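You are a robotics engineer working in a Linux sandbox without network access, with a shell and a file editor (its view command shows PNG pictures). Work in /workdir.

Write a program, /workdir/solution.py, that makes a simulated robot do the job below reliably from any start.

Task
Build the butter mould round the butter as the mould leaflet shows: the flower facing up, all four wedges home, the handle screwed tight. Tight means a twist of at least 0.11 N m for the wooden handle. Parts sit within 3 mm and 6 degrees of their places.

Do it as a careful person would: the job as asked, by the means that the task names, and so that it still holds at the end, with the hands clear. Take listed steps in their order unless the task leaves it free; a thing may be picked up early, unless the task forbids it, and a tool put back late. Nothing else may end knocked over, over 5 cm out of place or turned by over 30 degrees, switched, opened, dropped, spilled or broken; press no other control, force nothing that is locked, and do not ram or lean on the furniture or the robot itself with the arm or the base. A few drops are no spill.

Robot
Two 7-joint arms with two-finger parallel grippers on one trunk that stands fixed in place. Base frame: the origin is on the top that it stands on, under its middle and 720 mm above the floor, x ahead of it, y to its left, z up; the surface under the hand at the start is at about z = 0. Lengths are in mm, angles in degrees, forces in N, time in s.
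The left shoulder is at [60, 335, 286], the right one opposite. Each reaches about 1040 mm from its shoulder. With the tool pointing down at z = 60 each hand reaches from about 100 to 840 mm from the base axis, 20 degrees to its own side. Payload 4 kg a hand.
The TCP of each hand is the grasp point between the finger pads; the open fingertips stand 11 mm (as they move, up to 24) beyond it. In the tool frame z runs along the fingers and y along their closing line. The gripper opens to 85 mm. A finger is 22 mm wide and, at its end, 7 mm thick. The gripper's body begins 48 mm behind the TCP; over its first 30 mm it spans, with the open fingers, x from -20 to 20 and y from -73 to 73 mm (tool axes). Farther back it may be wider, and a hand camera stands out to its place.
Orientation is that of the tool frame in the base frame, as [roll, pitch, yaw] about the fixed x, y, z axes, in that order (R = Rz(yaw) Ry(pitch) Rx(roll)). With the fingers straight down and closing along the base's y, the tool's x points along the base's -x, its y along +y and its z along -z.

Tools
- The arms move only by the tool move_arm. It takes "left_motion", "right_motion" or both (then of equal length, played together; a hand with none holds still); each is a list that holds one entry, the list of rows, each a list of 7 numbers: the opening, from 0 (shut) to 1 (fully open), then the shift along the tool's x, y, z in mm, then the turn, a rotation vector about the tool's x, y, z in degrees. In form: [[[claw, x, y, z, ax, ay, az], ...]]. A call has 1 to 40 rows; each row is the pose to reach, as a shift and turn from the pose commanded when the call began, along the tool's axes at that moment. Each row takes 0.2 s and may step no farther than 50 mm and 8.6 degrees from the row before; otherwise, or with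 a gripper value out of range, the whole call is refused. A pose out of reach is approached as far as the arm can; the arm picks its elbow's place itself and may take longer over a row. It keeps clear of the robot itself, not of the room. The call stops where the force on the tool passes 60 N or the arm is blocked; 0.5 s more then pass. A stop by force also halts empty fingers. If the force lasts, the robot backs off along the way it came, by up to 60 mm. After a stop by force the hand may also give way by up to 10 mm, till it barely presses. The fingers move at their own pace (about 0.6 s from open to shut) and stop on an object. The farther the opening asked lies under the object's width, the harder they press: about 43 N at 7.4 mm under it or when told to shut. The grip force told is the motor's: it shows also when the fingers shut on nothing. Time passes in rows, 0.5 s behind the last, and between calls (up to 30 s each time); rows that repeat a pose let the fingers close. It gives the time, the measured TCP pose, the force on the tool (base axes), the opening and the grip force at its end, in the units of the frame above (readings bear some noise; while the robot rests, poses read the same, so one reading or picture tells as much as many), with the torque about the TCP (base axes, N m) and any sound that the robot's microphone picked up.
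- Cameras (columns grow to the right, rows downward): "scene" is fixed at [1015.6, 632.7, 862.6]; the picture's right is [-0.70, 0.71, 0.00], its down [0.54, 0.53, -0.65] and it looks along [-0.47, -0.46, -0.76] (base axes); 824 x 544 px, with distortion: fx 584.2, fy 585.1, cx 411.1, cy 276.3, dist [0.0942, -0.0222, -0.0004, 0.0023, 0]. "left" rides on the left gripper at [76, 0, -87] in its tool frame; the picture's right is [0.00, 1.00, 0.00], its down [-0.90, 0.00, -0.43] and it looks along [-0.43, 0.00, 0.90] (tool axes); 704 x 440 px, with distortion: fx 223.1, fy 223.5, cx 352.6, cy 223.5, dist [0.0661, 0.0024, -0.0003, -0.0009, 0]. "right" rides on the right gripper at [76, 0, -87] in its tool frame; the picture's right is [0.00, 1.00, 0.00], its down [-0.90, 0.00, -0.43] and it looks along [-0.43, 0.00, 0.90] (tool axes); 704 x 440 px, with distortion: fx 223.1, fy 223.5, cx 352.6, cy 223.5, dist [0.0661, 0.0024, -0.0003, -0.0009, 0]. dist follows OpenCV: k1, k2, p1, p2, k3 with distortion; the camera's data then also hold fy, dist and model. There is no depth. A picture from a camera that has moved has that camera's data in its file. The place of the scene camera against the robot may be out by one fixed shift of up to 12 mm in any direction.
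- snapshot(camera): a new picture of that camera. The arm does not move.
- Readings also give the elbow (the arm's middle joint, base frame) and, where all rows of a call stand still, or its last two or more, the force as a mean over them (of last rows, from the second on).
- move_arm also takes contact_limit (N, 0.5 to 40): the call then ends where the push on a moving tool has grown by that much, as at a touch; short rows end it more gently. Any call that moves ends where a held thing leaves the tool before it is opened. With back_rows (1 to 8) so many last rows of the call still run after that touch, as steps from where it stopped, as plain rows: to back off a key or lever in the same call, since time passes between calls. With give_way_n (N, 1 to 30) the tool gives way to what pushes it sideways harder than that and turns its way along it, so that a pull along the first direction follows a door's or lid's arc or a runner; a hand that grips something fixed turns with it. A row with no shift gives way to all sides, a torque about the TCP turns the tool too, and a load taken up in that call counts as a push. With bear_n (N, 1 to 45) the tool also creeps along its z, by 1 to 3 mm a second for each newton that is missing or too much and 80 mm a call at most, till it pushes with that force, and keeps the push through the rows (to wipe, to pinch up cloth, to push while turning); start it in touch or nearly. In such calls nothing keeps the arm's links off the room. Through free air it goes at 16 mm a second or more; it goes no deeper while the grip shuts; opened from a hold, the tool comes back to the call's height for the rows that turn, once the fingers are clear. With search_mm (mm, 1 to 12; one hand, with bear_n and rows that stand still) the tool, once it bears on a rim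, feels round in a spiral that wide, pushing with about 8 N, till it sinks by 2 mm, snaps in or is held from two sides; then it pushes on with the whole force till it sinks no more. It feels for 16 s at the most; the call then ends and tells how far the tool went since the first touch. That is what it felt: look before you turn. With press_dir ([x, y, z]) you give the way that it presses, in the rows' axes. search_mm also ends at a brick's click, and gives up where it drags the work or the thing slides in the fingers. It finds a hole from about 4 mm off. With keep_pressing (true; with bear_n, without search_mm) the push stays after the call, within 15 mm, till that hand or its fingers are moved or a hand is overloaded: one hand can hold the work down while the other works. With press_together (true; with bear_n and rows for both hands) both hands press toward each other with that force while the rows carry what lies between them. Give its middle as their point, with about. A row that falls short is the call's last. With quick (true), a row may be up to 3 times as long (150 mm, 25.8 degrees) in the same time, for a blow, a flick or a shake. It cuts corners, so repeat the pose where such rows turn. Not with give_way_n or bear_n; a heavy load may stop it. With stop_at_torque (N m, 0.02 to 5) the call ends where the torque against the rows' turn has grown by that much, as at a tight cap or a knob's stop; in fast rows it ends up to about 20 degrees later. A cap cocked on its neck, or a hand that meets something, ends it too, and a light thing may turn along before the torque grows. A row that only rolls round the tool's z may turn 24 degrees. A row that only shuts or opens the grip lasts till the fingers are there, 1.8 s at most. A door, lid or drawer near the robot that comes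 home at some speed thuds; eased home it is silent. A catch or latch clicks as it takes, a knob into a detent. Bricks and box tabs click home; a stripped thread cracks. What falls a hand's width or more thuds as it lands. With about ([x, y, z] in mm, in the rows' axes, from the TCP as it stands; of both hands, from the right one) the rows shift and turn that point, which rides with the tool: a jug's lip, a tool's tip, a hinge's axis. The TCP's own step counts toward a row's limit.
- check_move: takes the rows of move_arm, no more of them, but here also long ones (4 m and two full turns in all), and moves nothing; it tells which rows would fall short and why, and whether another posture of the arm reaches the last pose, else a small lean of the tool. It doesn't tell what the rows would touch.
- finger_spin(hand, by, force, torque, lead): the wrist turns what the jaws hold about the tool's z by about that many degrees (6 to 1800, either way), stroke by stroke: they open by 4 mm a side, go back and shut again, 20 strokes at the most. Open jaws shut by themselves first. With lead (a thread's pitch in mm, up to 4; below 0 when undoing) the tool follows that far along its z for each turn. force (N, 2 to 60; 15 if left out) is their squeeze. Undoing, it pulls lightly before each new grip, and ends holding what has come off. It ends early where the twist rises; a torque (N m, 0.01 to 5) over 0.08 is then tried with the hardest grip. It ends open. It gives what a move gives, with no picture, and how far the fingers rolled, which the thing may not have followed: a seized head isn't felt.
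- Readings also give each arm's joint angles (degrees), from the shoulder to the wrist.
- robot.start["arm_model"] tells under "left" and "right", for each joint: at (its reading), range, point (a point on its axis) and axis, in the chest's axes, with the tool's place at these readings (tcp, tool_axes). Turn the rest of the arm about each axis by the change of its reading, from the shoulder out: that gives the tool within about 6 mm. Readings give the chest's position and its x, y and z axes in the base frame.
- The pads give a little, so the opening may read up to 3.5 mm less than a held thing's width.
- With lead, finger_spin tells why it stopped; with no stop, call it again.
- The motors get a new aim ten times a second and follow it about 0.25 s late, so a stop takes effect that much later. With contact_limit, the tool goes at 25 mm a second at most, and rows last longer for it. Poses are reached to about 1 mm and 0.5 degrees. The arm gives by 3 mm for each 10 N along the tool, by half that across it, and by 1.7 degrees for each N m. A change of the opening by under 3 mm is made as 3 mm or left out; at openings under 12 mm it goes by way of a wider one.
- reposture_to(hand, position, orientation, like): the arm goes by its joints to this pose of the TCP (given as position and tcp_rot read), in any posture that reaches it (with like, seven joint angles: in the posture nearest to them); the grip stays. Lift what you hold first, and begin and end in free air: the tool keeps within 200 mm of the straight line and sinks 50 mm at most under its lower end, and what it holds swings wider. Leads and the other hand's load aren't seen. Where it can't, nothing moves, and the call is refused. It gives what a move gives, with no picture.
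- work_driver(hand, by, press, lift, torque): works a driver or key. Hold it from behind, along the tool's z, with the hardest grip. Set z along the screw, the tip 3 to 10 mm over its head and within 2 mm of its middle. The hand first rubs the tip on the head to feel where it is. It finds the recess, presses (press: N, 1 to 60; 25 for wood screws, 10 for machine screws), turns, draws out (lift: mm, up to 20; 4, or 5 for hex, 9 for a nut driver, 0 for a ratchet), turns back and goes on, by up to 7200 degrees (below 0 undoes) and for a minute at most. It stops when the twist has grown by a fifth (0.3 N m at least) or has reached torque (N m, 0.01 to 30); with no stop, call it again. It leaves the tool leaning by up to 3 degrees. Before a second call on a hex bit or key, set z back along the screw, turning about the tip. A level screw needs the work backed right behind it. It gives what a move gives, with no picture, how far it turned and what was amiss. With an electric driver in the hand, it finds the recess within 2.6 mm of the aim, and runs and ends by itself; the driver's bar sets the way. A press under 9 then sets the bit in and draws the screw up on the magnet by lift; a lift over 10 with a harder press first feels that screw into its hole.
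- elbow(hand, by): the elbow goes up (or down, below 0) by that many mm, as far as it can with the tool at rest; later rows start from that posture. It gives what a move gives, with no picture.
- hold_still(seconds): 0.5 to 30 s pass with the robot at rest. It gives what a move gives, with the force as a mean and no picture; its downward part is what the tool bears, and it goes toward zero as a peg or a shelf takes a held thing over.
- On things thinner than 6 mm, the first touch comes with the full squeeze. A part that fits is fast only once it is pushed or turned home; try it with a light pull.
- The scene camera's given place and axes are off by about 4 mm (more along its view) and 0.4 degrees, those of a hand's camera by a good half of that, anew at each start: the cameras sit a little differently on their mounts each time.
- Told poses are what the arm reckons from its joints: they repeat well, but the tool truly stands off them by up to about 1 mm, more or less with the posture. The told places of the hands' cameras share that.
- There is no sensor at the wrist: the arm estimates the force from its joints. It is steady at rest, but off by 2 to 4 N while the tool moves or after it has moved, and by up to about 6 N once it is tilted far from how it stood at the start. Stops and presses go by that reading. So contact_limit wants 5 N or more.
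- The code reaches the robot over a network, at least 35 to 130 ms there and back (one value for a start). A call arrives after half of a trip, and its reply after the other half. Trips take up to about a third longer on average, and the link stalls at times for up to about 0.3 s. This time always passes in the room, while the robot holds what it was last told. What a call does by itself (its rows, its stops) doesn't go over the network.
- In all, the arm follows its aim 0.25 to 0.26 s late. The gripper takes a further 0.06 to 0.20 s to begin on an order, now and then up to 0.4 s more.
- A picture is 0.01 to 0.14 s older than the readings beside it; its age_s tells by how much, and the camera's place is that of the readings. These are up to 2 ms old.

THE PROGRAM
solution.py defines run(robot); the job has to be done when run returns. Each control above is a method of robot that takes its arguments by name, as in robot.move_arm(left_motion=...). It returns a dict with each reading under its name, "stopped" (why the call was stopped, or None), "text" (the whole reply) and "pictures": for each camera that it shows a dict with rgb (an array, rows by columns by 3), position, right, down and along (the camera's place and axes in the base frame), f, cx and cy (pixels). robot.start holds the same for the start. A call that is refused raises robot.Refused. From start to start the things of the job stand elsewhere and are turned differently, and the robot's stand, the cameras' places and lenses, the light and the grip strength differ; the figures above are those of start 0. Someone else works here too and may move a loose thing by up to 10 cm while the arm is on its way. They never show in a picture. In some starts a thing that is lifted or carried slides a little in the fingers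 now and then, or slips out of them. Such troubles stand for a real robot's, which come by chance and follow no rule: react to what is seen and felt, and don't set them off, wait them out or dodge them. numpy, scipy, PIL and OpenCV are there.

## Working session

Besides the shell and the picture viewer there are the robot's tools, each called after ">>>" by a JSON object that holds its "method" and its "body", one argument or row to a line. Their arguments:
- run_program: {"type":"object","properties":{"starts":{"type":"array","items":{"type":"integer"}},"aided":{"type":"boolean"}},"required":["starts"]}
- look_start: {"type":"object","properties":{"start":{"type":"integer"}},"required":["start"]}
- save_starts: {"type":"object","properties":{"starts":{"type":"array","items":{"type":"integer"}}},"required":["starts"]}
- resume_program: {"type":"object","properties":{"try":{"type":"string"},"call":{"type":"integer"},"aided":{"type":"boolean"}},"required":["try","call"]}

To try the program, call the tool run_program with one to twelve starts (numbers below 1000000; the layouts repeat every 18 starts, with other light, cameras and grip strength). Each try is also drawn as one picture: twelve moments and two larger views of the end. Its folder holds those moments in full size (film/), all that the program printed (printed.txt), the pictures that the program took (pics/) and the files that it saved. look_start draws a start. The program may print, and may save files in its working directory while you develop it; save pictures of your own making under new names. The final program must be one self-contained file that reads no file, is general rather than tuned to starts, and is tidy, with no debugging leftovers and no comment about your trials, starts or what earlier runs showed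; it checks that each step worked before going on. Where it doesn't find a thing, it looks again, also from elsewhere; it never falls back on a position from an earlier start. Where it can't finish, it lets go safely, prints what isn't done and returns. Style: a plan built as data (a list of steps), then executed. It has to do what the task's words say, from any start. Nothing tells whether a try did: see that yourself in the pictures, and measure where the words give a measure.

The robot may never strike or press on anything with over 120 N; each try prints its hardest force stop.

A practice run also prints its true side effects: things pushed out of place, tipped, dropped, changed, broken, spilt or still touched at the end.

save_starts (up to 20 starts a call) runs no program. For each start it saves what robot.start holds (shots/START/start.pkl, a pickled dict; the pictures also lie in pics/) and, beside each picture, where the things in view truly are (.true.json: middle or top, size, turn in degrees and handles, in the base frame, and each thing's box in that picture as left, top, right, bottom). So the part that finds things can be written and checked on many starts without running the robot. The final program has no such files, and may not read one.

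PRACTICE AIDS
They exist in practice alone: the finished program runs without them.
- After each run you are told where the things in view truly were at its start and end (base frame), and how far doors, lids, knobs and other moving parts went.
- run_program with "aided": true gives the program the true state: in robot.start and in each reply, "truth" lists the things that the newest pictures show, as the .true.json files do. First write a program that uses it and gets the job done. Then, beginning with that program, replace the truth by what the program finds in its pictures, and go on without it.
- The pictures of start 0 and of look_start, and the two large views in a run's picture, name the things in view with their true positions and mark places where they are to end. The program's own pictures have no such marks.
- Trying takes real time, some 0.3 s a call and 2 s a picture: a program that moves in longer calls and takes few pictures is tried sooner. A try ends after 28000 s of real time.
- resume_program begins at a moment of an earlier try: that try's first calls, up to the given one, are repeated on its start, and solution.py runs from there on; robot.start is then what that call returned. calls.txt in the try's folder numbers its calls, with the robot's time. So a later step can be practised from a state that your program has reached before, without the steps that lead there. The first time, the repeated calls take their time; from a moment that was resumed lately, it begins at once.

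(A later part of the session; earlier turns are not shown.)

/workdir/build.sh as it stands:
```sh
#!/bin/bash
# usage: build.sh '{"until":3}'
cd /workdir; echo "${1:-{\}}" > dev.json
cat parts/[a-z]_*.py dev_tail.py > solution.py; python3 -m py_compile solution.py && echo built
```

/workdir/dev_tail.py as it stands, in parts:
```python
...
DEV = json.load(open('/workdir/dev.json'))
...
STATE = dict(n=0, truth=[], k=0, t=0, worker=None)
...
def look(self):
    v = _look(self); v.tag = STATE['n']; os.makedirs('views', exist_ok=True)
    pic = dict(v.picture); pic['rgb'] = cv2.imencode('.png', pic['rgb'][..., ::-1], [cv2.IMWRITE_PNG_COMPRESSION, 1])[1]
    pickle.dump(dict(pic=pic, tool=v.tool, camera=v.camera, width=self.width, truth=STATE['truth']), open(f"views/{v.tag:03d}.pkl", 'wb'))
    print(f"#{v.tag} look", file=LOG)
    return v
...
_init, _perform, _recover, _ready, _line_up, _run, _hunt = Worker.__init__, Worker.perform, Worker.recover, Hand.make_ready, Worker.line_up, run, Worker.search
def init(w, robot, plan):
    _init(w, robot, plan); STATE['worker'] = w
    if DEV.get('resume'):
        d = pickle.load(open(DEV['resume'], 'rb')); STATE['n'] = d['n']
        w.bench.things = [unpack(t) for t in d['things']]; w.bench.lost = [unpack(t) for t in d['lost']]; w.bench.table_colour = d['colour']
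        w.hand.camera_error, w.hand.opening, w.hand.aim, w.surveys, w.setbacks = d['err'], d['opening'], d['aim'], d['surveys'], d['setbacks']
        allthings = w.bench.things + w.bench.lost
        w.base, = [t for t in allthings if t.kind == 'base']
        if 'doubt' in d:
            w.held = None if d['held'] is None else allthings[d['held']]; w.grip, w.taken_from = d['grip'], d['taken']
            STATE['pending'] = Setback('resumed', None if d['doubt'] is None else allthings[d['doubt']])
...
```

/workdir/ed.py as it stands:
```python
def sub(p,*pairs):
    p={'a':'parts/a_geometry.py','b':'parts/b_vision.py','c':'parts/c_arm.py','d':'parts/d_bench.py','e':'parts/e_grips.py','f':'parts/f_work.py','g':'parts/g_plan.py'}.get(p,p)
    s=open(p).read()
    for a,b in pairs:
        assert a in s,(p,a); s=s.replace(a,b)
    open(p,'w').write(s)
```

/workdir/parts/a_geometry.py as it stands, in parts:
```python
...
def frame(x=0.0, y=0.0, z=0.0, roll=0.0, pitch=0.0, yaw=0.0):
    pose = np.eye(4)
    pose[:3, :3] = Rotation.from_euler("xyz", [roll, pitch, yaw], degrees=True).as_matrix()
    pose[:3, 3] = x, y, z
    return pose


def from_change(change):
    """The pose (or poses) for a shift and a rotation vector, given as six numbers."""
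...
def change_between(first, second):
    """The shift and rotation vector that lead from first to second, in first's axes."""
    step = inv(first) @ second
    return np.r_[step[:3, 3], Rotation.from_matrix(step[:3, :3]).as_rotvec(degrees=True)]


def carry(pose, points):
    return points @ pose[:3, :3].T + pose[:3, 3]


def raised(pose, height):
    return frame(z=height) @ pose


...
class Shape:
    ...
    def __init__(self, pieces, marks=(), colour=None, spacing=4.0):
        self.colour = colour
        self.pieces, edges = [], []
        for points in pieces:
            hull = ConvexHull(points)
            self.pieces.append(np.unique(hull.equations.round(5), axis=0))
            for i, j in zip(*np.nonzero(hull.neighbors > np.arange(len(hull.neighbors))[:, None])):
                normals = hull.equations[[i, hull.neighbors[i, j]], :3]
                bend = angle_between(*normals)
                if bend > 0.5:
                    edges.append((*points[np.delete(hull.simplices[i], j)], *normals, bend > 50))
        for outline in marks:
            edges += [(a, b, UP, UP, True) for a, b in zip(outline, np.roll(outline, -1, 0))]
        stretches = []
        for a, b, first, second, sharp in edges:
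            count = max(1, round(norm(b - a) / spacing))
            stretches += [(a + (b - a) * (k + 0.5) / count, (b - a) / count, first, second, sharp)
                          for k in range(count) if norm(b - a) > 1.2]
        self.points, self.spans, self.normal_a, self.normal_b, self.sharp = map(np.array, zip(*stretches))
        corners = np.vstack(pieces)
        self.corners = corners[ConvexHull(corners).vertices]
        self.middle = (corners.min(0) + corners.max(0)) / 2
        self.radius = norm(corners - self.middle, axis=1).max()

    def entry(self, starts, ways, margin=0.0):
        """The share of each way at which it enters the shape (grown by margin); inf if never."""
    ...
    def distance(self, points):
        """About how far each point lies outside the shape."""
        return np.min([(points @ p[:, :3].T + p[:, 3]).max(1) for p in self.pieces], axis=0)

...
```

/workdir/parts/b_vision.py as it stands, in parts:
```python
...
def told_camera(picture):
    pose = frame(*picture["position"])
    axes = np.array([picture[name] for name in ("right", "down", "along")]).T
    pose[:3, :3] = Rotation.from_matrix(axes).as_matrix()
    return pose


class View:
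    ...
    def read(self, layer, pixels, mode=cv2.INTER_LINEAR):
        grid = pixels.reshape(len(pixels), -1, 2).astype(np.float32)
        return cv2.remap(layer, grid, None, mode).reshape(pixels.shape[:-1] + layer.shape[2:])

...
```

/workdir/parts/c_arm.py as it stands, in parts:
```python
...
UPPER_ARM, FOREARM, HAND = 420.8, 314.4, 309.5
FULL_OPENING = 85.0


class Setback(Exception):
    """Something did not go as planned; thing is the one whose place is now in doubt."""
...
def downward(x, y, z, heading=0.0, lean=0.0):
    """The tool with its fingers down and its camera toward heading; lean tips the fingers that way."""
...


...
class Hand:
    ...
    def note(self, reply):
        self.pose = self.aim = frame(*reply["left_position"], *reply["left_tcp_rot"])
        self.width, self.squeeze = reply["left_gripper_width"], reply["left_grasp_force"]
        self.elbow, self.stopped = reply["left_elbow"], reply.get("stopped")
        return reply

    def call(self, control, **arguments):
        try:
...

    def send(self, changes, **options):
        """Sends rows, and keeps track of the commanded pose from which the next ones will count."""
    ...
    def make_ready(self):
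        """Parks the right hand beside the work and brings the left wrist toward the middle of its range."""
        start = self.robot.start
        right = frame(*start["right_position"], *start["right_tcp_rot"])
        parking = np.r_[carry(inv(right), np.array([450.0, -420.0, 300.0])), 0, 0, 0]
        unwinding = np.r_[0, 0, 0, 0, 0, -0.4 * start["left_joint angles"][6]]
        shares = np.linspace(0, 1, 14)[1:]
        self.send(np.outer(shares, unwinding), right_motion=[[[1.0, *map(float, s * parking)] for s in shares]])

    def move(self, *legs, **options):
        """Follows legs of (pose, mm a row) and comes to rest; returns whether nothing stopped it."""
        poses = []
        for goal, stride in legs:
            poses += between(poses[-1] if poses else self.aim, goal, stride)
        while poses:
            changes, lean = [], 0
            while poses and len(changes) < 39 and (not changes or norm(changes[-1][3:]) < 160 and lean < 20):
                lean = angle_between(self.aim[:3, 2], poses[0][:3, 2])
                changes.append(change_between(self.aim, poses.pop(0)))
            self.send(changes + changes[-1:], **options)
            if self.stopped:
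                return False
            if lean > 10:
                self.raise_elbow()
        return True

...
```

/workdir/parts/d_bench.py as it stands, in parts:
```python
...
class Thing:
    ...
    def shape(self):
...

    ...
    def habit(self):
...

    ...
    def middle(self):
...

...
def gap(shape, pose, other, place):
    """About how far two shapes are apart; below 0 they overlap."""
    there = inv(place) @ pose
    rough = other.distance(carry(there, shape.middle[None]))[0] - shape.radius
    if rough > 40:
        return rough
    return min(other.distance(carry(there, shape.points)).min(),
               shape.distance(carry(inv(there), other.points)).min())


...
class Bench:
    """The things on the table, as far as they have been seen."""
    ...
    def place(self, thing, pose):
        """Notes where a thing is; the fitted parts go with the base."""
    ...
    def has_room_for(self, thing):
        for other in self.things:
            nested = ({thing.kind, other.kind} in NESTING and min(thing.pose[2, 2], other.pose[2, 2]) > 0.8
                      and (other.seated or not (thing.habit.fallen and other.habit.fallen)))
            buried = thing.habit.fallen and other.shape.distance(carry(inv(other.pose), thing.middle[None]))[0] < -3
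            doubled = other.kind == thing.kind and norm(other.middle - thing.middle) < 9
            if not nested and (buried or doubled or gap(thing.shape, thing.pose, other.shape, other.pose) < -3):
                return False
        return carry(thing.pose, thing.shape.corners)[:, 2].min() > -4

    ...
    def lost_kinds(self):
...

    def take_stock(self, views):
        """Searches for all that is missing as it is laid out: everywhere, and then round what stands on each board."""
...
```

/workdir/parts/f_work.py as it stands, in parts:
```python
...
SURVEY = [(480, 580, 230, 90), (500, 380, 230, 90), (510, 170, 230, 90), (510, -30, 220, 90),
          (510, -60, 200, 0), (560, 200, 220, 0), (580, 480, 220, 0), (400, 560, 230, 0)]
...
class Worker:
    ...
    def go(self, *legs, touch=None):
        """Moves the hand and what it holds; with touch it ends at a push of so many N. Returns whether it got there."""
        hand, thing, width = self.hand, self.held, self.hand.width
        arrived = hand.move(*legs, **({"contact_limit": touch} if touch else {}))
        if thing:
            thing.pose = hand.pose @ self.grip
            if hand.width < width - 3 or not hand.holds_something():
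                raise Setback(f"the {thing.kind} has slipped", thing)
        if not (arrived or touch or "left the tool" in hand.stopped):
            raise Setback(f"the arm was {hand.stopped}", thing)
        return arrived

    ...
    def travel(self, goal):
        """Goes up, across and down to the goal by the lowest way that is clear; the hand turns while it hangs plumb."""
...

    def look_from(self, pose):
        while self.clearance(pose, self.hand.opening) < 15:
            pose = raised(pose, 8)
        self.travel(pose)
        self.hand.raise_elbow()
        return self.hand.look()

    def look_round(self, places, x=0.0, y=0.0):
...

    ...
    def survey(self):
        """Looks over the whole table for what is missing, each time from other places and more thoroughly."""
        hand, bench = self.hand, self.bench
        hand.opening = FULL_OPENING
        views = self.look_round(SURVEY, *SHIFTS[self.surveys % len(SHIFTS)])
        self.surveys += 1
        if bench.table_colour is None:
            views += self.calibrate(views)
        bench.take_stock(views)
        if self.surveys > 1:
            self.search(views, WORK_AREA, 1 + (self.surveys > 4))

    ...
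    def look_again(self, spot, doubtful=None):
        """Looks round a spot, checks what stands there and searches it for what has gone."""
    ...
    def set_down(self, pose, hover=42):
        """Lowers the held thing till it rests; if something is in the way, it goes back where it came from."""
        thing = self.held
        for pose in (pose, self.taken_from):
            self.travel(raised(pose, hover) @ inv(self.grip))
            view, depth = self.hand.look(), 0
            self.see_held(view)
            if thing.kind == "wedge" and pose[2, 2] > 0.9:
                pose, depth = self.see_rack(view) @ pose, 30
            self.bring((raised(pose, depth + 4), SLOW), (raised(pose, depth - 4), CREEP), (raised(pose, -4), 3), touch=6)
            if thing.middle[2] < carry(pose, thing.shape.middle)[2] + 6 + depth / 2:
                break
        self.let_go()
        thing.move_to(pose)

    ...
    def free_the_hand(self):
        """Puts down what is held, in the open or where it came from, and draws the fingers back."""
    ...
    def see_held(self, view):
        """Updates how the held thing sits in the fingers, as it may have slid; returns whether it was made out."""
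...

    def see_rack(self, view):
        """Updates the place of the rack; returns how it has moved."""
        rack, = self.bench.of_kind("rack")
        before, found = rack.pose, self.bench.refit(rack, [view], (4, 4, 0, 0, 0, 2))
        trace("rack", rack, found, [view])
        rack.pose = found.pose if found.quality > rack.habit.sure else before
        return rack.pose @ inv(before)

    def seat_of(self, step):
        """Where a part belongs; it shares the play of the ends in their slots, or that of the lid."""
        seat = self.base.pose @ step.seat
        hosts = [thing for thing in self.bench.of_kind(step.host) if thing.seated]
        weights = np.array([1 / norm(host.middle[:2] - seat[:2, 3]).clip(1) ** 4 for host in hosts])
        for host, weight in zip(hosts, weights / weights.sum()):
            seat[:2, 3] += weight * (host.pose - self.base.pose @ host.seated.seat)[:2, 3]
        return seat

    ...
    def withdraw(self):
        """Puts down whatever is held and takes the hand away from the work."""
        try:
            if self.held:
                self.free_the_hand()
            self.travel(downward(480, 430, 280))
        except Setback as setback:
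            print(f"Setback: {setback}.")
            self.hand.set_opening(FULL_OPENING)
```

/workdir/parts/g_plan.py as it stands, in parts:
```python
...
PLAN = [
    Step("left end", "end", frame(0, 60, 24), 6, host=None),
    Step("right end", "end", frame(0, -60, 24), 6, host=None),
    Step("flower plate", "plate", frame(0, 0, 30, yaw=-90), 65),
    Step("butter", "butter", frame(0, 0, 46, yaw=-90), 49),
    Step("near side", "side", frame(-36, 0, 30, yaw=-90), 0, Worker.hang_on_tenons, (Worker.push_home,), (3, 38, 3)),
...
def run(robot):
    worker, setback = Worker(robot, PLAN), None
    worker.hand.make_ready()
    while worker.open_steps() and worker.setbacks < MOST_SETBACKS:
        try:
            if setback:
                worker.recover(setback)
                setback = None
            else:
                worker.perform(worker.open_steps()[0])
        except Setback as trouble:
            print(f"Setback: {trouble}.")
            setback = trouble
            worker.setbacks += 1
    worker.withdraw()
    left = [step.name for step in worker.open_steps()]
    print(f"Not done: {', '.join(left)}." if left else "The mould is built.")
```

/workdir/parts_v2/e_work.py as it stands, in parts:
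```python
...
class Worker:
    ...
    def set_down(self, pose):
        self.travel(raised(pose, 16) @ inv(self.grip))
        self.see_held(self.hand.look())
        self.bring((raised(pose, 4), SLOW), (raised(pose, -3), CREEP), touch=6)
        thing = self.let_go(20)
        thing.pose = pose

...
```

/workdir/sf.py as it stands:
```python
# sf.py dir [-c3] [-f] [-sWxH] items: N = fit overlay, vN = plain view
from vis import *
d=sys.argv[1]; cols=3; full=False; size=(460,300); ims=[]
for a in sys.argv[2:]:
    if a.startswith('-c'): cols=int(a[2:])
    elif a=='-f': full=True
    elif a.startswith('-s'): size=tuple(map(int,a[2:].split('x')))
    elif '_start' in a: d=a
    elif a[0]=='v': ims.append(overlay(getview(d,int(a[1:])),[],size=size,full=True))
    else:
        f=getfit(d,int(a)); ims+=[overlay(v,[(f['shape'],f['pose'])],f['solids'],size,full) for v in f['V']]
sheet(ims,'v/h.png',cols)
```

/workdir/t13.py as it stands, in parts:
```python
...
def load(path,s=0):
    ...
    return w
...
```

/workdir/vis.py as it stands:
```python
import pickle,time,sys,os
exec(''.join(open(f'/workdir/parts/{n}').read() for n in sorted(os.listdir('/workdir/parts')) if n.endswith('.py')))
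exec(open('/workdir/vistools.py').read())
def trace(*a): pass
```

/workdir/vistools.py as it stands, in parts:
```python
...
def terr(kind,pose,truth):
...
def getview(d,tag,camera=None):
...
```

```bash
cd /workdir; python3 - <<'E'
import pickle,numpy as np
for s in [19,*range(100,118),127]:
    d=pickle.load(open(f'/workdir/shots/{s}/start.pkl','rb'))
    f=lambda k: ' '.join(str(round(x)) for x in d[k])
    print(s,s%18,'|',f('left_position'),'|',f('left_joint angles'),'|',f('right_position'),'|',f('right_joint angles'),'|',f('chest position'))
E
```

```text
19 1 | 409 359 316 | 114 -42 74 100 40 93 137 | 499 -335 244 | 41 31 65 94 -29 74 -150 | 0 0 286
100 10 | 435 440 263 | 15 16 41 100 -11 68 -151 | 499 -335 263 | 40 28 62 92 -26 76 -154 | 0 0 286
101 11 | 502 527 246 | -1 29 37 84 -18 73 -140 | 499 -336 246 | -44 54 -93 91 54 92 132 | 0 0 286
102 12 | 462 386 256 | 21 18 38 98 -12 68 -159 | 499 -336 256 | -43 41 -77 90 41 82 144 | 0 0 286
103 13 | 424 462 336 | -2 11 22 90 -4 80 -155 | 375 -25 319 | 41 18 -4 82 1 80 135 | 0 0 286
104 14 | 420 345 277 | -58 38 -92 101 39 83 139 | 377 2 256 | 44 23 -3 87 1 70 132 | 0 0 286
105 15 | 489 524 334 | 4 26 46 75 -18 87 -140 | 499 -336 245 | 22 22 33 93 -13 68 -166 | 0 0 286
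106 16 | 432 510 257 | 2 19 37 97 -12 69 -141 | 375 -20 345 | 44 18 -1 78 0 84 135 | 0 0 286
107 17 | 418 433 347 | 30 11 57 91 -9 83 -152 | 498 -336 244 | -39 34 -63 91 32 74 152 | 0 0 286
108 0 | 544 428 272 | 12 30 39 79 -19 78 -153 | 498 -336 244 | -44 45 -81 91 45 83 139 | 0 0 286
109 1 | 541 484 262 | 10 34 49 78 -25 79 -141 | 499 -336 263 | -42 38 -72 89 36 80 147 | 0 0 286
110 2 | 481 546 259 | -4 27 36 85 -16 74 -138 | 376 -12 310 | 44 20 -2 82 1 78 134 | 0 0 286
111 3 | 456 430 353 | 13 14 36 84 -8 85 -157 | 376 17 313 | 48 22 1 77 0 80 133 | 0 0 286
112 4 | 408 360 355 | 113 -38 73 94 37 97 141 | 498 -335 244 | -37 32 -57 91 27 72 155 | 0 0 286
113 5 | 434 453 251 | 25 21 59 101 -19 68 -141 | 375 -32 328 | 38 17 -7 82 2 81 135 | 0 0 286
114 6 | 430 403 332 | 38 14 63 93 -12 81 -154 | 499 -336 244 | 40 31 64 94 -28 74 -151 | 0 0 286
115 7 | 451 500 340 | 6 18 42 83 -12 84 -144 | 499 -336 244 | -34 30 -52 91 24 71 158 | 0 0 286
116 8 | 456 473 267 | 12 20 44 94 -15 71 -144 | 499 -336 266 | -44 45 -83 88 44 86 140 | 0 0 286
117 9 | 482 529 330 | 2 24 43 76 -16 85 -140 | 376 25 337 | 49 23 1 72 0 85 132 | 0 0 286
127 1 | 441 470 308 | 3 15 31 91 -8 76 -152 | 499 -335 244 | 31 25 46 94 -19 70 -161 | 0 0 286
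```

```bash
cd /workdir; grep -h "out of reach" runs/033_*/log.txt | sed -e 's/ F=\[[^]]*\]//; s/ w=.* j7/ j7/; s/left hand out of reach, approached as far as the arm can//' | cut -c1-230; cat > /tmp/e3.py <<'E'
from ed import sub
sub('a',("""        self.radius = norm(corners - self.middle, axis=1).max()
""","""        self.radius = norm(corners - self.middle, axis=1).max()
        self.probes = np.vstack([self.points, *((piece[::len(piece) // 9 + 1] + piece.mean(0)) / 2 for piece in pieces)])
"""),("""cut into short stretches of edge.\"\"\"""","""cut into short stretches of edge; its probes lie on them and inside.\"\"\""""))
sub('d',("""    return min(other.distance(carry(there, shape.points)).min(),
               shape.distance(carry(inv(there), other.points)).min())""","""    return min(other.distance(carry(there, shape.probes)).min(),
               shape.distance(carry(inv(there), other.probes)).min())"""),
("""            buried = thing.habit.fallen and other.shape.distance(carry(inv(other.pose), thing.middle[None]))[0] < -3
""",""),("(buried or doubled or","(doubled or"))
sub('c',("""        self.elbow, self.stopped = reply["left_elbow"], reply.get("stopped")
""","""        self.elbow, self.joints, self.stopped = reply["left_elbow"], reply["left_joint angles"], reply.get("stopped")
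"""),("""        \"\"\"Parks the right hand beside the work and brings the left wrist toward the middle of its range.\"\"\"
        start = self.robot.start
        right = frame(*start["right_position"], *start["right_tcp_rot"])
        parking = np.r_[carry(inv(right), np.array([450.0, -420.0, 300.0])), 0, 0, 0]
        unwinding = np.r_[0, 0, 0, 0, 0, -0.4 * start["left_joint angles"][6]]
        shares = np.linspace(0, 1, 14)[1:]
        self.send(np.outer(shares, unwinding), right_motion=[[[1.0, *map(float, s * parking)] for s in shares]])
""","""        \"\"\"Parks the right arm beside the work and straightens the left one.\"\"\"
        reply = self.call(self.robot.elbow, hand="right", by=150)
        shift = carry(inv(frame(*reply["right_position"], *reply["right_tcp_rot"])), PARKING)
        rows = [[1.0, *map(float, share * shift), 0, 0, 0] for share in np.linspace(0, 1, 14)[1:]]
        self.call(self.robot.move_arm, right_motion=[rows])
        self.straighten()

    def straighten(self):
        \"\"\"Goes up high and brings the joints into the middle of their ranges.\"\"\"
        self.move((raised(self.aim, REST[2] - self.aim[2, 3]), 30))
        self.call(self.robot.reposture_to, hand="left", position=REST, orientation=[180, 0, 0], like=REST_JOINTS)

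    def is_contorted(self):
        return max(map(abs, self.joints[0:5:2])) > 105
"""),("""FULL_OPENING = 85.0
""","""FULL_OPENING = 85.0
REST, REST_JOINTS = [480, 430, 350], [-14, 15, 0, 82, 0, 82, 13]
PARKING = np.array([450.0, -420.0, 300.0])      # of the right hand
"""),("""            self.send(changes + changes[-1:], **options)
            if self.stopped:
                return False
""","""            goal = self.aim @ from_change(changes[-1])
            self.send(changes + changes[-1:], **options)
            if self.stopped or norm(change_between(goal, self.pose)) > 10:
                return False
"""),("returns whether nothing stopped it.","returns whether it got there."))
sub('f',("""        if not (arrived or touch or "left the tool" in hand.stopped):""","""        if hand.stopped and not (touch or "left the tool" in hand.stopped):"""),
("""    def look_from(self, pose):
""","""    def look_from(self, pose):
        if self.hand.is_contorted():
            self.hand.straighten()
"""),("self.travel(downward(480, 430, 280))","self.travel(downward(*REST))"))
sub('g',("""    worker, setback = Worker(robot, PLAN), None
    worker.hand.make_ready()
""","""    worker, setback = Worker(robot, PLAN), None
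"""))
sub('f',("""        hand.opening = FULL_OPENING
        views = self.look_round(SURVEY""","""        hand.opening = FULL_OPENING
        if not self.surveys:
            hand.make_ready()
        views = self.look_round(SURVEY"""))
E
python3 /tmp/e3.py; cat > t24.py <<'E'
# offline first survey: t24.py run_dir...
from vis import *
import glob
for d in sys.argv[1:]:
    S=sorted(glob.glob(f'runs/{d}/state*.pkl'),key=lambda f:int(f.split('state')[1][:-4])); st=pickle.load(open(S[0],'rb'))
    tags=sorted(int(os.path.basename(f)[:-4]) for f in glob.glob(f'runs/{d}/views/*.pkl'))
    V=[getview(d,t) for t in tags[:8]+tags[11:12]]
    for v in V: v.camera=told_camera(v.picture)@st['err']
    b=Bench(); b.table_colour=st['colour']; b.place(b.lost[0],next(t['pose'] for t in st['things'] if t['kind']=='base'))
    t=time.time(); b.take_stock(V); truth=sum((v.truth for v in V),[])
    print(d,round(time.time()-t),b.lost_kinds(),[(t.kind,round(terr(t.kind,t.pose,truth),1) if truth else t.middle[:2].round().tolist()) for t in b.things if not truth or terr(t.kind,t.pose,truth)>2.5])
E
python3 t24.py 036_start35
```

```text
#308 t=639.0 move 11  p=[571.0 477.9 233.6] r=[179.9 27.0 16.4] j7=2.3,-1,sag=2,j=[-14 58 8 32 -6 118]  : row 6 (row 6: joint 6 at its end (1 is at the shoulder); short by 20.0 mm and 4.0 degrees)
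#310 t=640.1 move 6  p=[572.4 478.4 229.4] r=[179.9 27.0 16.4] j7=0.2,-1,sag=3,j=[-16 59 1 31 -1 117]  : row 1 (row 1: joint 6 at its end (1 is at the shoulder); short by 4.0 mm and 1.0 degrees)
#526 t=1369.8 move 11  p=[571.5 477.7 232.9] r=[-179.9 26.9 16.5] j7=-0.5,-1,sag=3,j=[-16 58 -1 31 1 117]  : row 6 (row 6: joint 6 at its end (1 is at the shoulder); short by 19.0 mm and 4.0 degrees)
#528 t=1370.8 move 6  p=[572.5 478.6 229.1] r=[-179.9 26.9 16.5] j7=-0.5,-1,sag=2,j=[-16 59 -1 31 1 117]  : row 1 (row 1: joint 6 at its end (1 is at the shoulder); short by 4.0 mm and 1.0 degrees)
#550 t=1504.5 move 15  p=[155.8 -239.0 170.4] r=[-180.0 0.1 -33.0] j7=-55.1,-48,sag=1,j=[72 44 -16 68 12 69]  : row 6 (row 6: the arm would meet the other arm; short by 4.0 mm and 5.0 degrees)
#556 t=1508.9 move 5  p=[155.8 -239.0 170.5] r=[-180.0 0.1 -32.9] j7=-55.2,-48,sag=1,j=[72 44 -16 68 12 69]  : row 1 (row 1: the arm would meet the other arm; short by 7.0 mm and 0.0 degrees)
#563 t=1521.5 move 15  p=[174.7 -302.3 169.3] r=[-179.9 0.0 -43.3] j7=-42.0,-36,sag=-1,j=[75 54 -14 48 12 79]  : row 8 (row 8: the arm would meet the other arm; short by 6.0 mm and 9.0 degrees)
036_start35 36 [] [('base', [500.0, 200.0]), ('plate', [523.0, 364.0]), ('side', [609.0, -83.0]), ('end', [490.0, -68.0]), ('end', [430.0, -60.0]), ('side', [550.0, -76.0]), ('lid', [520.0, 534.0]), ('handle', [404.0, 386.0]), ('wedge', [617.0, 520.0]), ('wedge', [620.0, 381.0]), ('leaflet', [270.0, 223.0]), ('butter', [521.0, 448.0]), ('wedge', [618.0, 474.0]), ('wedge', [619.0, 428.0]), ('board', [524.0, -73.0]), ('rack', [513.0, 450.0])]
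```

```bash
cd /workdir; cat > /tmp/e4.py <<'E'
from ed import sub
sub('f',("""        self.free_the_hand()
        self.look_again(doubtful.middle if doubtful else spot, doubtful)
""","""        self.free_the_hand()
        if self.bench.things:
            self.look_again(doubtful.middle if doubtful else spot, doubtful)
"""))
E
python3 /tmp/e4.py; ./build.sh '{"patience":7,"draws":4}'
```

```text
built
```

>>> {"method": "run_program", "body": {
  "starts": [19,35,104,112]
}}

```text
start 19: the program ran to its end; ended at 655 s after 330 calls; force stops 0; side effects: none; picture: runs/038_start19/film.png
truly, at the start (base frame, mm): mould end middle [484.0, -59.0, 46.0], turned -175.0 degrees; mould side middle [604.0, -50.0, 43.0], turned 95.0 degrees; mould end middle [424.0, -64.0, 46.0], turned -175.0 degrees; mould side middle [544.0, -54.0, 43.0], turned 95.0 degrees; locking wedge middle [615.0, 396.0, 47.0], turned 90.0 degrees; locking wedge middle [615.0, 442.0, 47.0], turned 90.0 degrees; locking wedge middle [615.0, 488.0, 47.0], turned 90.0 degrees; locking wedge middle [615.0, 534.0, 47.0], turned 90.0 degrees; flower plate middle [650.0, 277.0, 8.0], turned 70.0 degrees; cold butter block middle [518.0, 465.0, 29.0], turned 180.0 degrees; mould lid middle [518.0, 550.0, 32.0], turned 180.0 degrees; wooden handle middle [473.0, 610.0, 17.0], turned -104.0 degrees; mould leaflet middle [245.0, 237.0, 133.0], turned 92.0 degrees; butter board middle [510.0, 465.0, 21.0], turned 90.0 degrees; mould base middle [500.0, 200.0, 15.0], turned 90.0 degrees; mould wall board middle [519.0, -56.0, 5.0], turned 95.0 degrees
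truly, at the end (base frame, mm): mould end middle [500.0, 260.0, 60.0], turned -91.0 degrees; mould side middle [536.0, 199.0, 63.0], turned 90.0 degrees; mould end middle [499.0, 140.0, 60.0], turned -90.0 degrees; mould side middle [464.0, 201.0, 63.0], turned 90.0 degrees; locking wedge middle [551.0, 260.0, 80.0], turned 89.0 degrees; locking wedge middle [550.0, 139.0, 80.0], turned 89.0 degrees; locking wedge middle [449.0, 260.0, 80.0], turned 89.0 degrees; locking wedge middle [448.0, 140.0, 80.0], turned 89.0 degrees; flower plate middle [500.0, 200.0, 38.0], turned -90.0 degrees; mould lid middle [500.0, 200.0, 105.0], turned 89.0 degrees; wooden handle middle [500.0, 200.0, 140.0], turned -49.0 degrees; butter board middle [510.0, 465.0, 21.0], turned 90.0 degrees; mould leaflet middle [245.0, 237.0, 133.0], turned 92.0 degrees; mould base middle [500.0, 200.0, 15.0], turned 90.0 degrees
The mould is built.
cpu 72 calls 330

start 35: the program ran to its end; ended at 842 s after 420 calls; force stops 0; side effects: none; picture: runs/038_start35/film.png
truly, at the start (base frame, mm): mould end middle [490.0, -68.0, 46.0], turned 173.0 degrees; mould side middle [609.0, -83.0, 43.0], turned 83.0 degrees; mould end middle [430.0, -61.0, 46.0], turned 173.0 degrees; mould side middle [549.0, -76.0, 43.0], turned 83.0 degrees; locking wedge middle [620.0, 381.0, 47.0], turned 91.0 degrees; locking wedge middle [619.0, 427.0, 47.0], turned 91.0 degrees; locking wedge middle [618.0, 473.0, 47.0], turned 91.0 degrees; locking wedge middle [617.0, 519.0, 47.0], turned 91.0 degrees; flower plate middle [523.0, 363.0, 18.0], turned -179.0 degrees; cold butter block middle [521.0, 448.0, 29.0], turned -179.0 degrees; mould lid middle [520.0, 533.0, 32.0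], turned -179.0 degrees; wooden handle middle [404.0, 385.0, 27.0], turned 59.0 degrees; butter board middle [513.0, 448.0, 21.0], turned 91.0 degrees; mould wall board middle [524.0, -73.0, 5.0], turned 83.0 degrees; mould base middle [500.0, 200.0, 15.0], turned 90.0 degrees; mould leaflet middle [250.0, 224.0, 133.0], turned 89.0 degrees
truly, at the end (base frame, mm): mould end middle [500.0, 140.0, 60.0], turned -90.0 degrees; mould side middle [536.0, 200.0, 63.0], turned 90.0 degrees; mould end middle [501.0, 260.0, 60.0], turned -90.0 degrees; mould side middle [464.0, 201.0, 63.0], turned 90.0 degrees; locking wedge middle [551.0, 260.0, 80.0], turned 89.0 degrees; locking wedge middle [550.0, 140.0, 80.0], turned 90.0 degrees; locking wedge middle [450.0, 260.0, 80.0], turned 89.0 degrees; locking wedge middle [449.0, 141.0, 80.0], turned -91.0 degrees; mould lid middle [500.0, 201.0, 105.0], turned 89.0 degrees; wooden handle middle [500.0, 201.0, 140.0], turned -54.0 degrees; butter board middle [514.0, 449.0, 21.0], turned 91.0 degrees; mould leaflet middle [250.0, 224.0, 133.0], turned 89.0 degrees; mould base middle [500.0, 200.0, 15.0], turned 90.0 degrees
Setback: the wedge has slipped.
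The mould is built.
cpu 118 calls 420

start 104: the program ran to its end; ended at 732 s after 374 calls; force stops 0; side effects: none; picture: runs/038_start104/film.png
truly, at the start (base frame, mm): mould end middle [474.0, -62.0, 46.0], turned 174.0 degrees; mould side middle [594.0, -74.0, 43.0], turned 84.0 degrees; mould end middle [415.0, -56.0, 46.0], turned 174.0 degrees; mould side middle [534.0, -68.0, 43.0], turned 84.0 degrees; locking wedge middle [615.0, 396.0, 47.0], turned 90.0 degrees; locking wedge middle [615.0, 442.0, 47.0], turned 90.0 degrees; locking wedge middle [615.0, 488.0, 47.0], turned 90.0 degrees; locking wedge middle [615.0, 534.0, 47.0], turned 90.0 degrees; flower plate middle [665.0, 243.0, 8.0], turned -85.0 degrees; cold butter block middle [518.0, 465.0, 29.0], turned 180.0 degrees; mould lid middle [518.0, 550.0, 32.0], turned 180.0 degrees; wooden handle middle [504.0, 659.0, 17.0], turned 95.0 degrees; mould leaflet middle [252.0, 237.0, 133.0], turned 89.0 degrees; mould wall board middle [509.0, -65.0, 5.0], turned 84.0 degrees; mould base middle [500.0, 200.0, 15.0], turned 90.0 degrees; butter board middle [510.0, 465.0, 21.0], turned 90.0 degrees
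truly, at the end (base frame, mm): mould end middle [500.0, 260.0, 60.0], turned -91.0 degrees; mould side middle [536.0, 198.0, 63.0], turned 90.0 degrees; mould end middle [500.0, 140.0, 60.0], turned -91.0 degrees; mould side middle [464.0, 200.0, 63.0], turned 90.0 degrees; locking wedge middle [551.0, 259.0, 80.0], turned 89.0 degrees; locking wedge middle [550.0, 139.0, 80.0], turned 89.0 degrees; locking wedge middle [450.0, 260.0, 80.0], turned 89.0 degrees; locking wedge middle [449.0, 141.0, 80.0], turned 89.0 degrees; mould lid middle [500.0, 199.0, 105.0], turned 89.0 degrees; wooden handle middle [500.0, 199.0, 140.0], turned -39.0 degrees; butter board middle [510.0, 465.0, 21.0], turned 90.0 degrees; mould leaflet middle [252.0, 237.0, 133.0], turned 89.0 degrees; mould base middle [500.0, 200.0, 15.0], turned 90.0 degrees
Setback: the end has slipped.
The mould is built.
cpu 92 calls 374

start 112: the program ran to its end; ended at 685 s after 369 calls; force stops 0; side effects: none; picture: runs/038_start112/film.png
truly, at the start (base frame, mm): mould end middle [490.0, -57.0, 46.0], turned -178.0 degrees; mould side middle [610.0, -53.0, 43.0], turned 92.0 degrees; mould end middle [430.0, -58.0, 46.0], turned -178.0 degrees; mould side middle [550.0, -55.0, 43.0], turned 92.0 degrees; locking wedge middle [618.0, 389.0, 47.0], turned 90.0 degrees; locking wedge middle [618.0, 435.0, 47.0], turned 90.0 degrees; locking wedge middle [618.0, 481.0, 47.0], turned 90.0 degrees; locking wedge middle [618.0, 527.0, 47.0], turned 90.0 degrees; flower plate middle [415.0, 536.0, 18.0], turned 89.0 degrees; cold butter block middle [521.0, 458.0, 29.0], turned 180.0 degrees; mould lid middle [521.0, 543.0, 32.0], turned 180.0 degrees; wooden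 handle middle [522.0, 607.0, 17.0], turned -79.0 degrees; mould leaflet middle [263.0, 223.0, 133.0], turned 96.0 degrees; mould wall board middle [525.0, -56.0, 5.0], turned 92.0 degrees; butter board middle [513.0, 458.0, 21.0], turned 90.0 degrees; mould base middle [500.0, 200.0, 15.0], turned 90.0 degrees
truly, at the end (base frame, mm): mould end middle [501.0, 260.0, 60.0], turned -90.0 degrees; mould side middle [537.0, 199.0, 63.0], turned 90.0 degrees; mould end middle [501.0, 140.0, 60.0], turned -90.0 degrees; mould side middle [464.0, 201.0, 63.0], turned 90.0 degrees; locking wedge middle [552.0, 259.0, 80.0], turned 90.0 degrees; locking wedge middle [551.0, 139.0, 80.0], turned 90.0 degrees; locking wedge middle [450.0, 260.0, 80.0], turned 90.0 degrees; locking wedge middle [450.0, 141.0, 80.0], turned 90.0 degrees; flower plate middle [501.0, 200.0, 38.0], turned -90.0 degrees; mould lid middle [501.0, 200.0, 105.0], turned 89.0 degrees; wooden handle middle [501.0, 200.0, 140.0], turned -87.0 degrees; butter board middle [513.0, 458.0, 21.0], turned 90.0 degrees; mould leaflet middle [263.0, 223.0, 133.0], turned 96.0 degrees; mould base middle [500.0, 200.0, 15.0], turned 90.0 degrees
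The mould is built.
cpu 74 calls 369
```

```bash
cd /workdir; grep -c "leant\|out of reach" runs/03[5-8]*/log.txt; grep -h "^#[1-5] " runs/038_start19/log.txt runs/038_start104/log.txt | sed -e 's/ F=\[[^]]*\]//; s/ w=.* j7/ j7/; s/{.*}//' | cut -c1-200; python3 ev.py 038_start35 | grep '!'; grep "suspect\|inspect: wedge" runs/038_start35/log.txt | cut -c1-200; grep -h "spun" runs/038_*/log.txt | cut -c1-170 | tail -4
```

```text
runs/035_start15/log.txt:0
runs/036_start19/log.txt:136
runs/036_start34/log.txt:0
runs/036_start35/log.txt:0
runs/036_start49/log.txt:0
runs/038_start104/log.txt:1
runs/038_start112/log.txt:1
runs/038_start19/log.txt:1
runs/038_start35/log.txt:1
#1 t=1.7 elbo 0  p=[408.7 358.6 315.9] r=[180.0 0.1 -179.9] j7=137.0,-176,sag=100,j=[114 -42 74 100 40 93]  right hand out of reach, approached as far as the arm can: row 1
#2 t=4.8 move 0  p=[408.7 358.6 316.0] r=[180.0 0.1 -179.9] j7=137.0,-176,sag=100,j=[114 -42 74 100 40 93] 
#3 t=6.2 move 4  p=[408.7 359.0 350.6] r=[180.0 0.1 -179.9] j7=138.9,-176,sag=92,j=[114 -40 72 94 38 98] 
#4 t=13.2 repo 0  p=[479.5 430.1 349.7] r=[179.9 -0.2 -0.2] j7=14.1,13,sag=0,j=[-13 16 1 79 0 84] 
#5 t=16.8 move 15  p=[479.7 580.4 229.8] r=[-179.8 -0.1 90.1] j7=-50.0,-60,sag=5,j=[-17 29 21 85 -11 69] 
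#1 t=0.9 elbo 0  p=[420.2 344.9 276.9] r=[180.0 0.1 -180.0] j7=139.2,-178,sag=81,j=[-58 38 -92 101 39 83]  right hand out of reach, approached as far as the arm can: row 1
#2 t=4.4 move 0  p=[420.3 344.7 276.7] r=[180.0 0.1 -180.0] j7=139.2,-178,sag=82,j=[-58 38 -92 101 39 83] 
#3 t=5.9 move 5  p=[420.1 344.3 350.3] r=[180.0 0.1 -180.0] j7=143.4,-179,sag=68,j=[-59 35 -96 90 34 94] 
#4 t=13.2 repo 0  p=[480.0 430.3 350.0] r=[-179.9 0.1 0.0] j7=12.9,13,sag=1,j=[-15 16 -3 79 1 85] 
#5 t=16.8 move 15  p=[480.1 579.8 229.4] r=[-179.8 0.1 89.9] j7=-50.0,-60,sag=4,j=[-18 29 21 84 -10 69] 
[9 near right wedge @219] g !wedge has slipped@229 <wedge 569 414 18 90 0 13 eNone q.70> @247 g g g g 
  inspect: wedge[619.27 381.85  12.04   0.     0.03   2.48] q=0.74 l=76 n=83 [619.4  381.86  12.31   0.02   0.04   0.09]  fit#65
  inspect: wedge[618.7  428.35  11.94  -0.     0.    -1.52] q=0.75 l=77 n=81 [618.33 427.74  12.     0.01  -0.02  -0.69]  fit#76
  inspect: wedge[617.42 474.29  12.14  -0.     0.01   2.96] q=0.74 l=75 n=81 [617.08 473.64  12.18   0.    -0.01   1.13]  fit#87
  inspect: wedge[616.87 520.37  11.82   0.     0.     3.99] q=0.74 l=72 n=81 [616.22 519.61  12.01   0.02  -0.03   1.23]  fit#98
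  suspect: wedge[569.01 413.32  18.42  90.    -0.01  13.78] q=0.70 l=62 n=235 [568.67 413.57  18.31  89.99  -0.02  13.19]  fit#99
  inspect: wedge[568.86 413.42  18.7   89.99  -0.03  13.17] q=0.77 l=74 n=148 [568.53 413.37  19.37  89.97  -0.01  13.85]  fit#100
  inspect: wedge[ 561.23  390.71   17.7    90.      0.   -169.7 ] q=0.63 l=67 n=144 [ 562.17  390.78   18.42   90.      0.01 -169.32]  fit#102
  inspect: wedge[ 562.17  390.78   18.42   90.      0.01 -169.32] q=0.68 l=68 n=149 [ 563.61  390.92   18.63   90.      0.02 -168.48]  fit#106
  inspect: wedge[ 619.97  517.1    12.      0.     -0.   -179.92] q=0.72 l=75 n=96 [ 619.02  518.19   12.26    0.01    0.02 -177.07]  fit#109
  spun: None [500.  200.2 162.5 179.8   0.1 -95.1] 
  spun: None [ 498.7  200.5  161.2 -180.     0.   -95. ] 
  spun: None [ 500.   201.1  161.2 -179.9   -0.1  -95. ] 
  spun: the twist at the wrist rose to the torque asked for [500.2 200.9 159.  180.    0.2 -36.1] 
```

```bash
cd /workdir; python3 sf.py 038_start35 -c3 -s330x240 99; sed -n '/suspect: wedge/,/inspect: wedge\[ 619/p' runs/038_start35/log.txt | grep -v "look$" | grep "grip\|held\|contact\|rack" | sed -e 's/ j7=.*j=\[[^]]*\]//' | cut -c1-230
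```

```text
  review: rack[513.63 450.02  -0.     0.    -0.     1.11] q=0.62 l=55 n=531 [512.98 449.25  -0.     0.    -0.     1.2 ] 
  grip: wedge[568.86 413.42  18.7   89.99  -0.03  13.17] 1.40 [ 578.26  373.2    37.43 -179.97   -2.01  -76.83] 17.40 [ 561.23  390.71   17.7    90.      0.   -169.7 ] [553.85 431.35  36.42 180.    -2.   100.3 ] 
#254 t=473.0 move 9 {'contact_limit': 8} p=[578.4 373.2 37.8] r=[-180.0 -2.2 -76.1] F=[1.2 0.4 0.8] w=17.9 g=0.0 
  held: wedge[ 560.87  390.43   60.11   90.17    0.1  -169.8 ] q=0.66 l=66 n=45 [ 560.86  391.21   58.75   90.05    0.1  -169.63] 0.70 [-0.04 -0.02  2.7  -0.   -0.28 -0.19]  fit#101
#260 t=487.2 move 18 {'contact_limit': 6} p=[554.5 431.2 37.8] r=[179.9 -2.0 100.2] F=[1.3 1.1 1.0] w=9.9 g=31.4 stopped in row 16 (left hand): the force on the tool changed by as much as was asked; the commanded pose now lies on 
  grip: wedge[ 561.23  390.71   17.7    90.      0.   -169.7 ] 1.40 [551.43 444.64  38.   180.    34.   100.3 ] 29.40 [616.51 520.44  12.     0.     0.   180.  ] [616.51 500.13  66.81 180.   -56.    90.  ] 
#270 t=500.5 move 11 {'contact_limit': 8} p=[552.3 444.4 38.5] r=[179.6 34.3 100.6] F=[-2.3 0.1 0.3] w=29.9 g=0.0 
  held: wedge[617.23 521.09  54.14   0.1    0.11 179.93] q=0.65 l=65 n=47 [616.79 520.48  54.15   0.15  -0.06 179.85] 0.76 [ 0.11 -0.46 -4.95 -0.01 -5.8   0.64]  fit#103
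  rack: rack[512.98 449.25  -0.     0.    -0.     1.2 ] q=0.85 l=85 n=41 [516.09 445.5   -0.     0.    -0.     1.32]  fit#104
#280 t=515.8 move 24 {'contact_limit': 6} p=[620.0 499.7 94.4] r=[179.0 -61.4 91.3] F=[3.2 3.5 1.1] w=9.9 g=31.9 stopped in row 10 (left hand): the force on the tool changed by as much as was asked; the commanded pose now lies on 
  held: wedge[ 562.07  390.56   59.55   90.     -0.01 -169.43] q=0.59 l=59 n=45 [ 562.23  390.91   58.94   90.13    0.02 -169.49] 0.66 [ 1.12  0.52  5.13  0.07  6.4  -0.31]  fit#105
#288 t=530.3 move 17 {'contact_limit': 6} p=[552.8 444.6 38.7] r=[179.9 34.8 101.0] F=[-1.7 0.3 0.8] w=9.9 g=31.8 stopped in row 15 (left hand): the force on the tool changed by as much as was asked; the commanded pose now lies on
  grip: wedge[ 562.17  390.78   18.42   90.      0.01 -169.32] 1.40 [552.01 444.64  38.73 179.99  34.   100.67] 29.40 [619.47 516.9   12.     0.     0.   180.  ] [619.47 496.6   66.81 180.   -56.    90.  ] 
#298 t=543.8 move 11 {'contact_limit': 8} p=[552.3 444.3 39.2] r=[-179.9 34.2 101.6] F=[1.4 0.2 1.7] w=29.9 g=0.1 
  held: wedge[619.14 516.68  53.69   0.2    0.   179.9 ] q=0.59 l=59 n=37 [619.27 515.84  53.54   0.3   -0.16 179.8 ] 0.63 [-0.33  0.38 -1.27 -0.16 -0.45  0.12]  fit#107
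  rack: rack[516.09 445.5   -0.     0.    -0.     1.32] q=0.83 l=83 n=48 [516.7  445.55  -0.     0.    -0.     1.4 ]  fit#108
#308 t=562.1 move 23 {'contact_limit': 6} p=[619.5 496.8 66.7] r=[179.5 -56.0 90.8] F=[3.0 0.4 -1.9] w=9.9 g=32.3 stopped in row 23 (left hand): the force on the tool changed by as much as was asked; the commanded pose now lies on
  grip: wedge[ 619.97  517.1    12.      0.     -0.   -179.92] 1.40 [619.97 517.1   88.47 180.     0.     0.08] 32 [ 451.15  141.01   44.62   -0.01   -0.02 -179.84] [ 451.18  141.    121.09 -179.99    0.02    0.16] 
```

View /workdir/v/h.png

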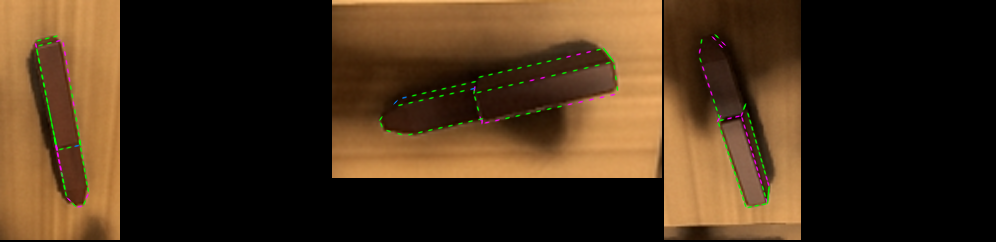

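```bash
cd /workdir; grep -H -A2 "  rack:" runs/0[23]*/log.txt | grep "rack:\|contact" | sed -e 's/ j7=.*j=\[[^]]*\]//; s/runs.//; s/.log.txt//; s/ *-\?0\. *-\?0\. *-\?0\. */ /g; s/ F=.*//; s/ t=.*p=/ p=/' | cut -c1-170 | tail -24
```

```text
031_start13:  rack: rack[510.28 465.57 0.02] terr=2.8 q=0.82 l=82 n=48 [509.89 461.43 -0.71]  fit#7
031_start13-#854 p=[616.0 506.1 68.7] r=[-179.5 -56.2 88.9]
032_start13:  rack: rack[510.28 465.57 0.02] terr=0.6 q=0.75 l=75 n=53 [512.19 462.22 0.05]  fit#5
032_start13-#326 p=[618.0 507.3 71.1] r=[-179.9 -54.6 90.0]
033_start16:  rack: rack[506.2  471.18 0.37] terr=0.3 q=0.73 l=73 n=119 [506.54 472.06 0.38]  fit#107
033_start16-#744 p=[611.5 474.4 75.3] r=[-179.4 40.3 90.8]
033_start16:  rack: rack[506.24 471.26 0.25] terr=0.4 q=0.59 l=59 n=67 [506.13 472.66 0.6 ]  fit#125
033_start16-#829 p=[600.1 469.6 68.5] r=[179.9 -56.0 -59.9]
038_start35:  rack: rack[512.98 449.25 1.2 ] q=0.85 l=85 n=41 [516.09 445.5 1.32]  fit#104
038_start35-#280 p=[620.0 499.7 94.4] r=[179.0 -61.4 91.3]
038_start35:  rack: rack[516.09 445.5 1.32] q=0.83 l=83 n=48 [516.7  445.55 1.4 ]  fit#108
038_start35-#308 p=[619.5 496.8 66.7] r=[179.5 -56.0 90.8]
```

```bash
cd /workdir; cat > /tmp/e5.py <<'E'
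from ed import sub
import re
s=open('parts/f_work.py').read()
a=s.index("    def see_rack"); b=s.index("    def seat_of")
s=s[:a]+s[b:]
open('parts/f_work.py','w').write(s)
sub('f',("""            view, depth = self.hand.look(), 0
            self.see_held(view)
            if thing.kind == "wedge" and pose[2, 2] > 0.9:
                pose, depth = self.see_rack(view) @ pose, 30
""","""            self.see_held(self.hand.look())
            depth = 30 * (thing.kind == "wedge" and pose[2, 2] > 0.9)       # of a hole in the rail
"""))
s=open('dev_tail.py').read()
s=s.replace("""    _init(w, robot, plan); STATE['worker'] = w
""","""    _init(w, robot, plan); STATE['worker'] = w
    if DEV.get('pick'):
        DEV['drops'] = np.random.default_rng(int(robot.start['left_position'][0] * 10) + DEV.get('seed', 0)).choice(DEV.get('among', range(12)), DEV['pick'], replace=False).tolist()
        print('drops', sorted(DEV['drops']))
""")
open('dev_tail.py','w').write(s)
E
python3 /tmp/e5.py; ./build.sh '{"patience":12,"draws":4,"pick":5,"seed":2,"share":[0.1,0.95]}'
```

```text
built
```

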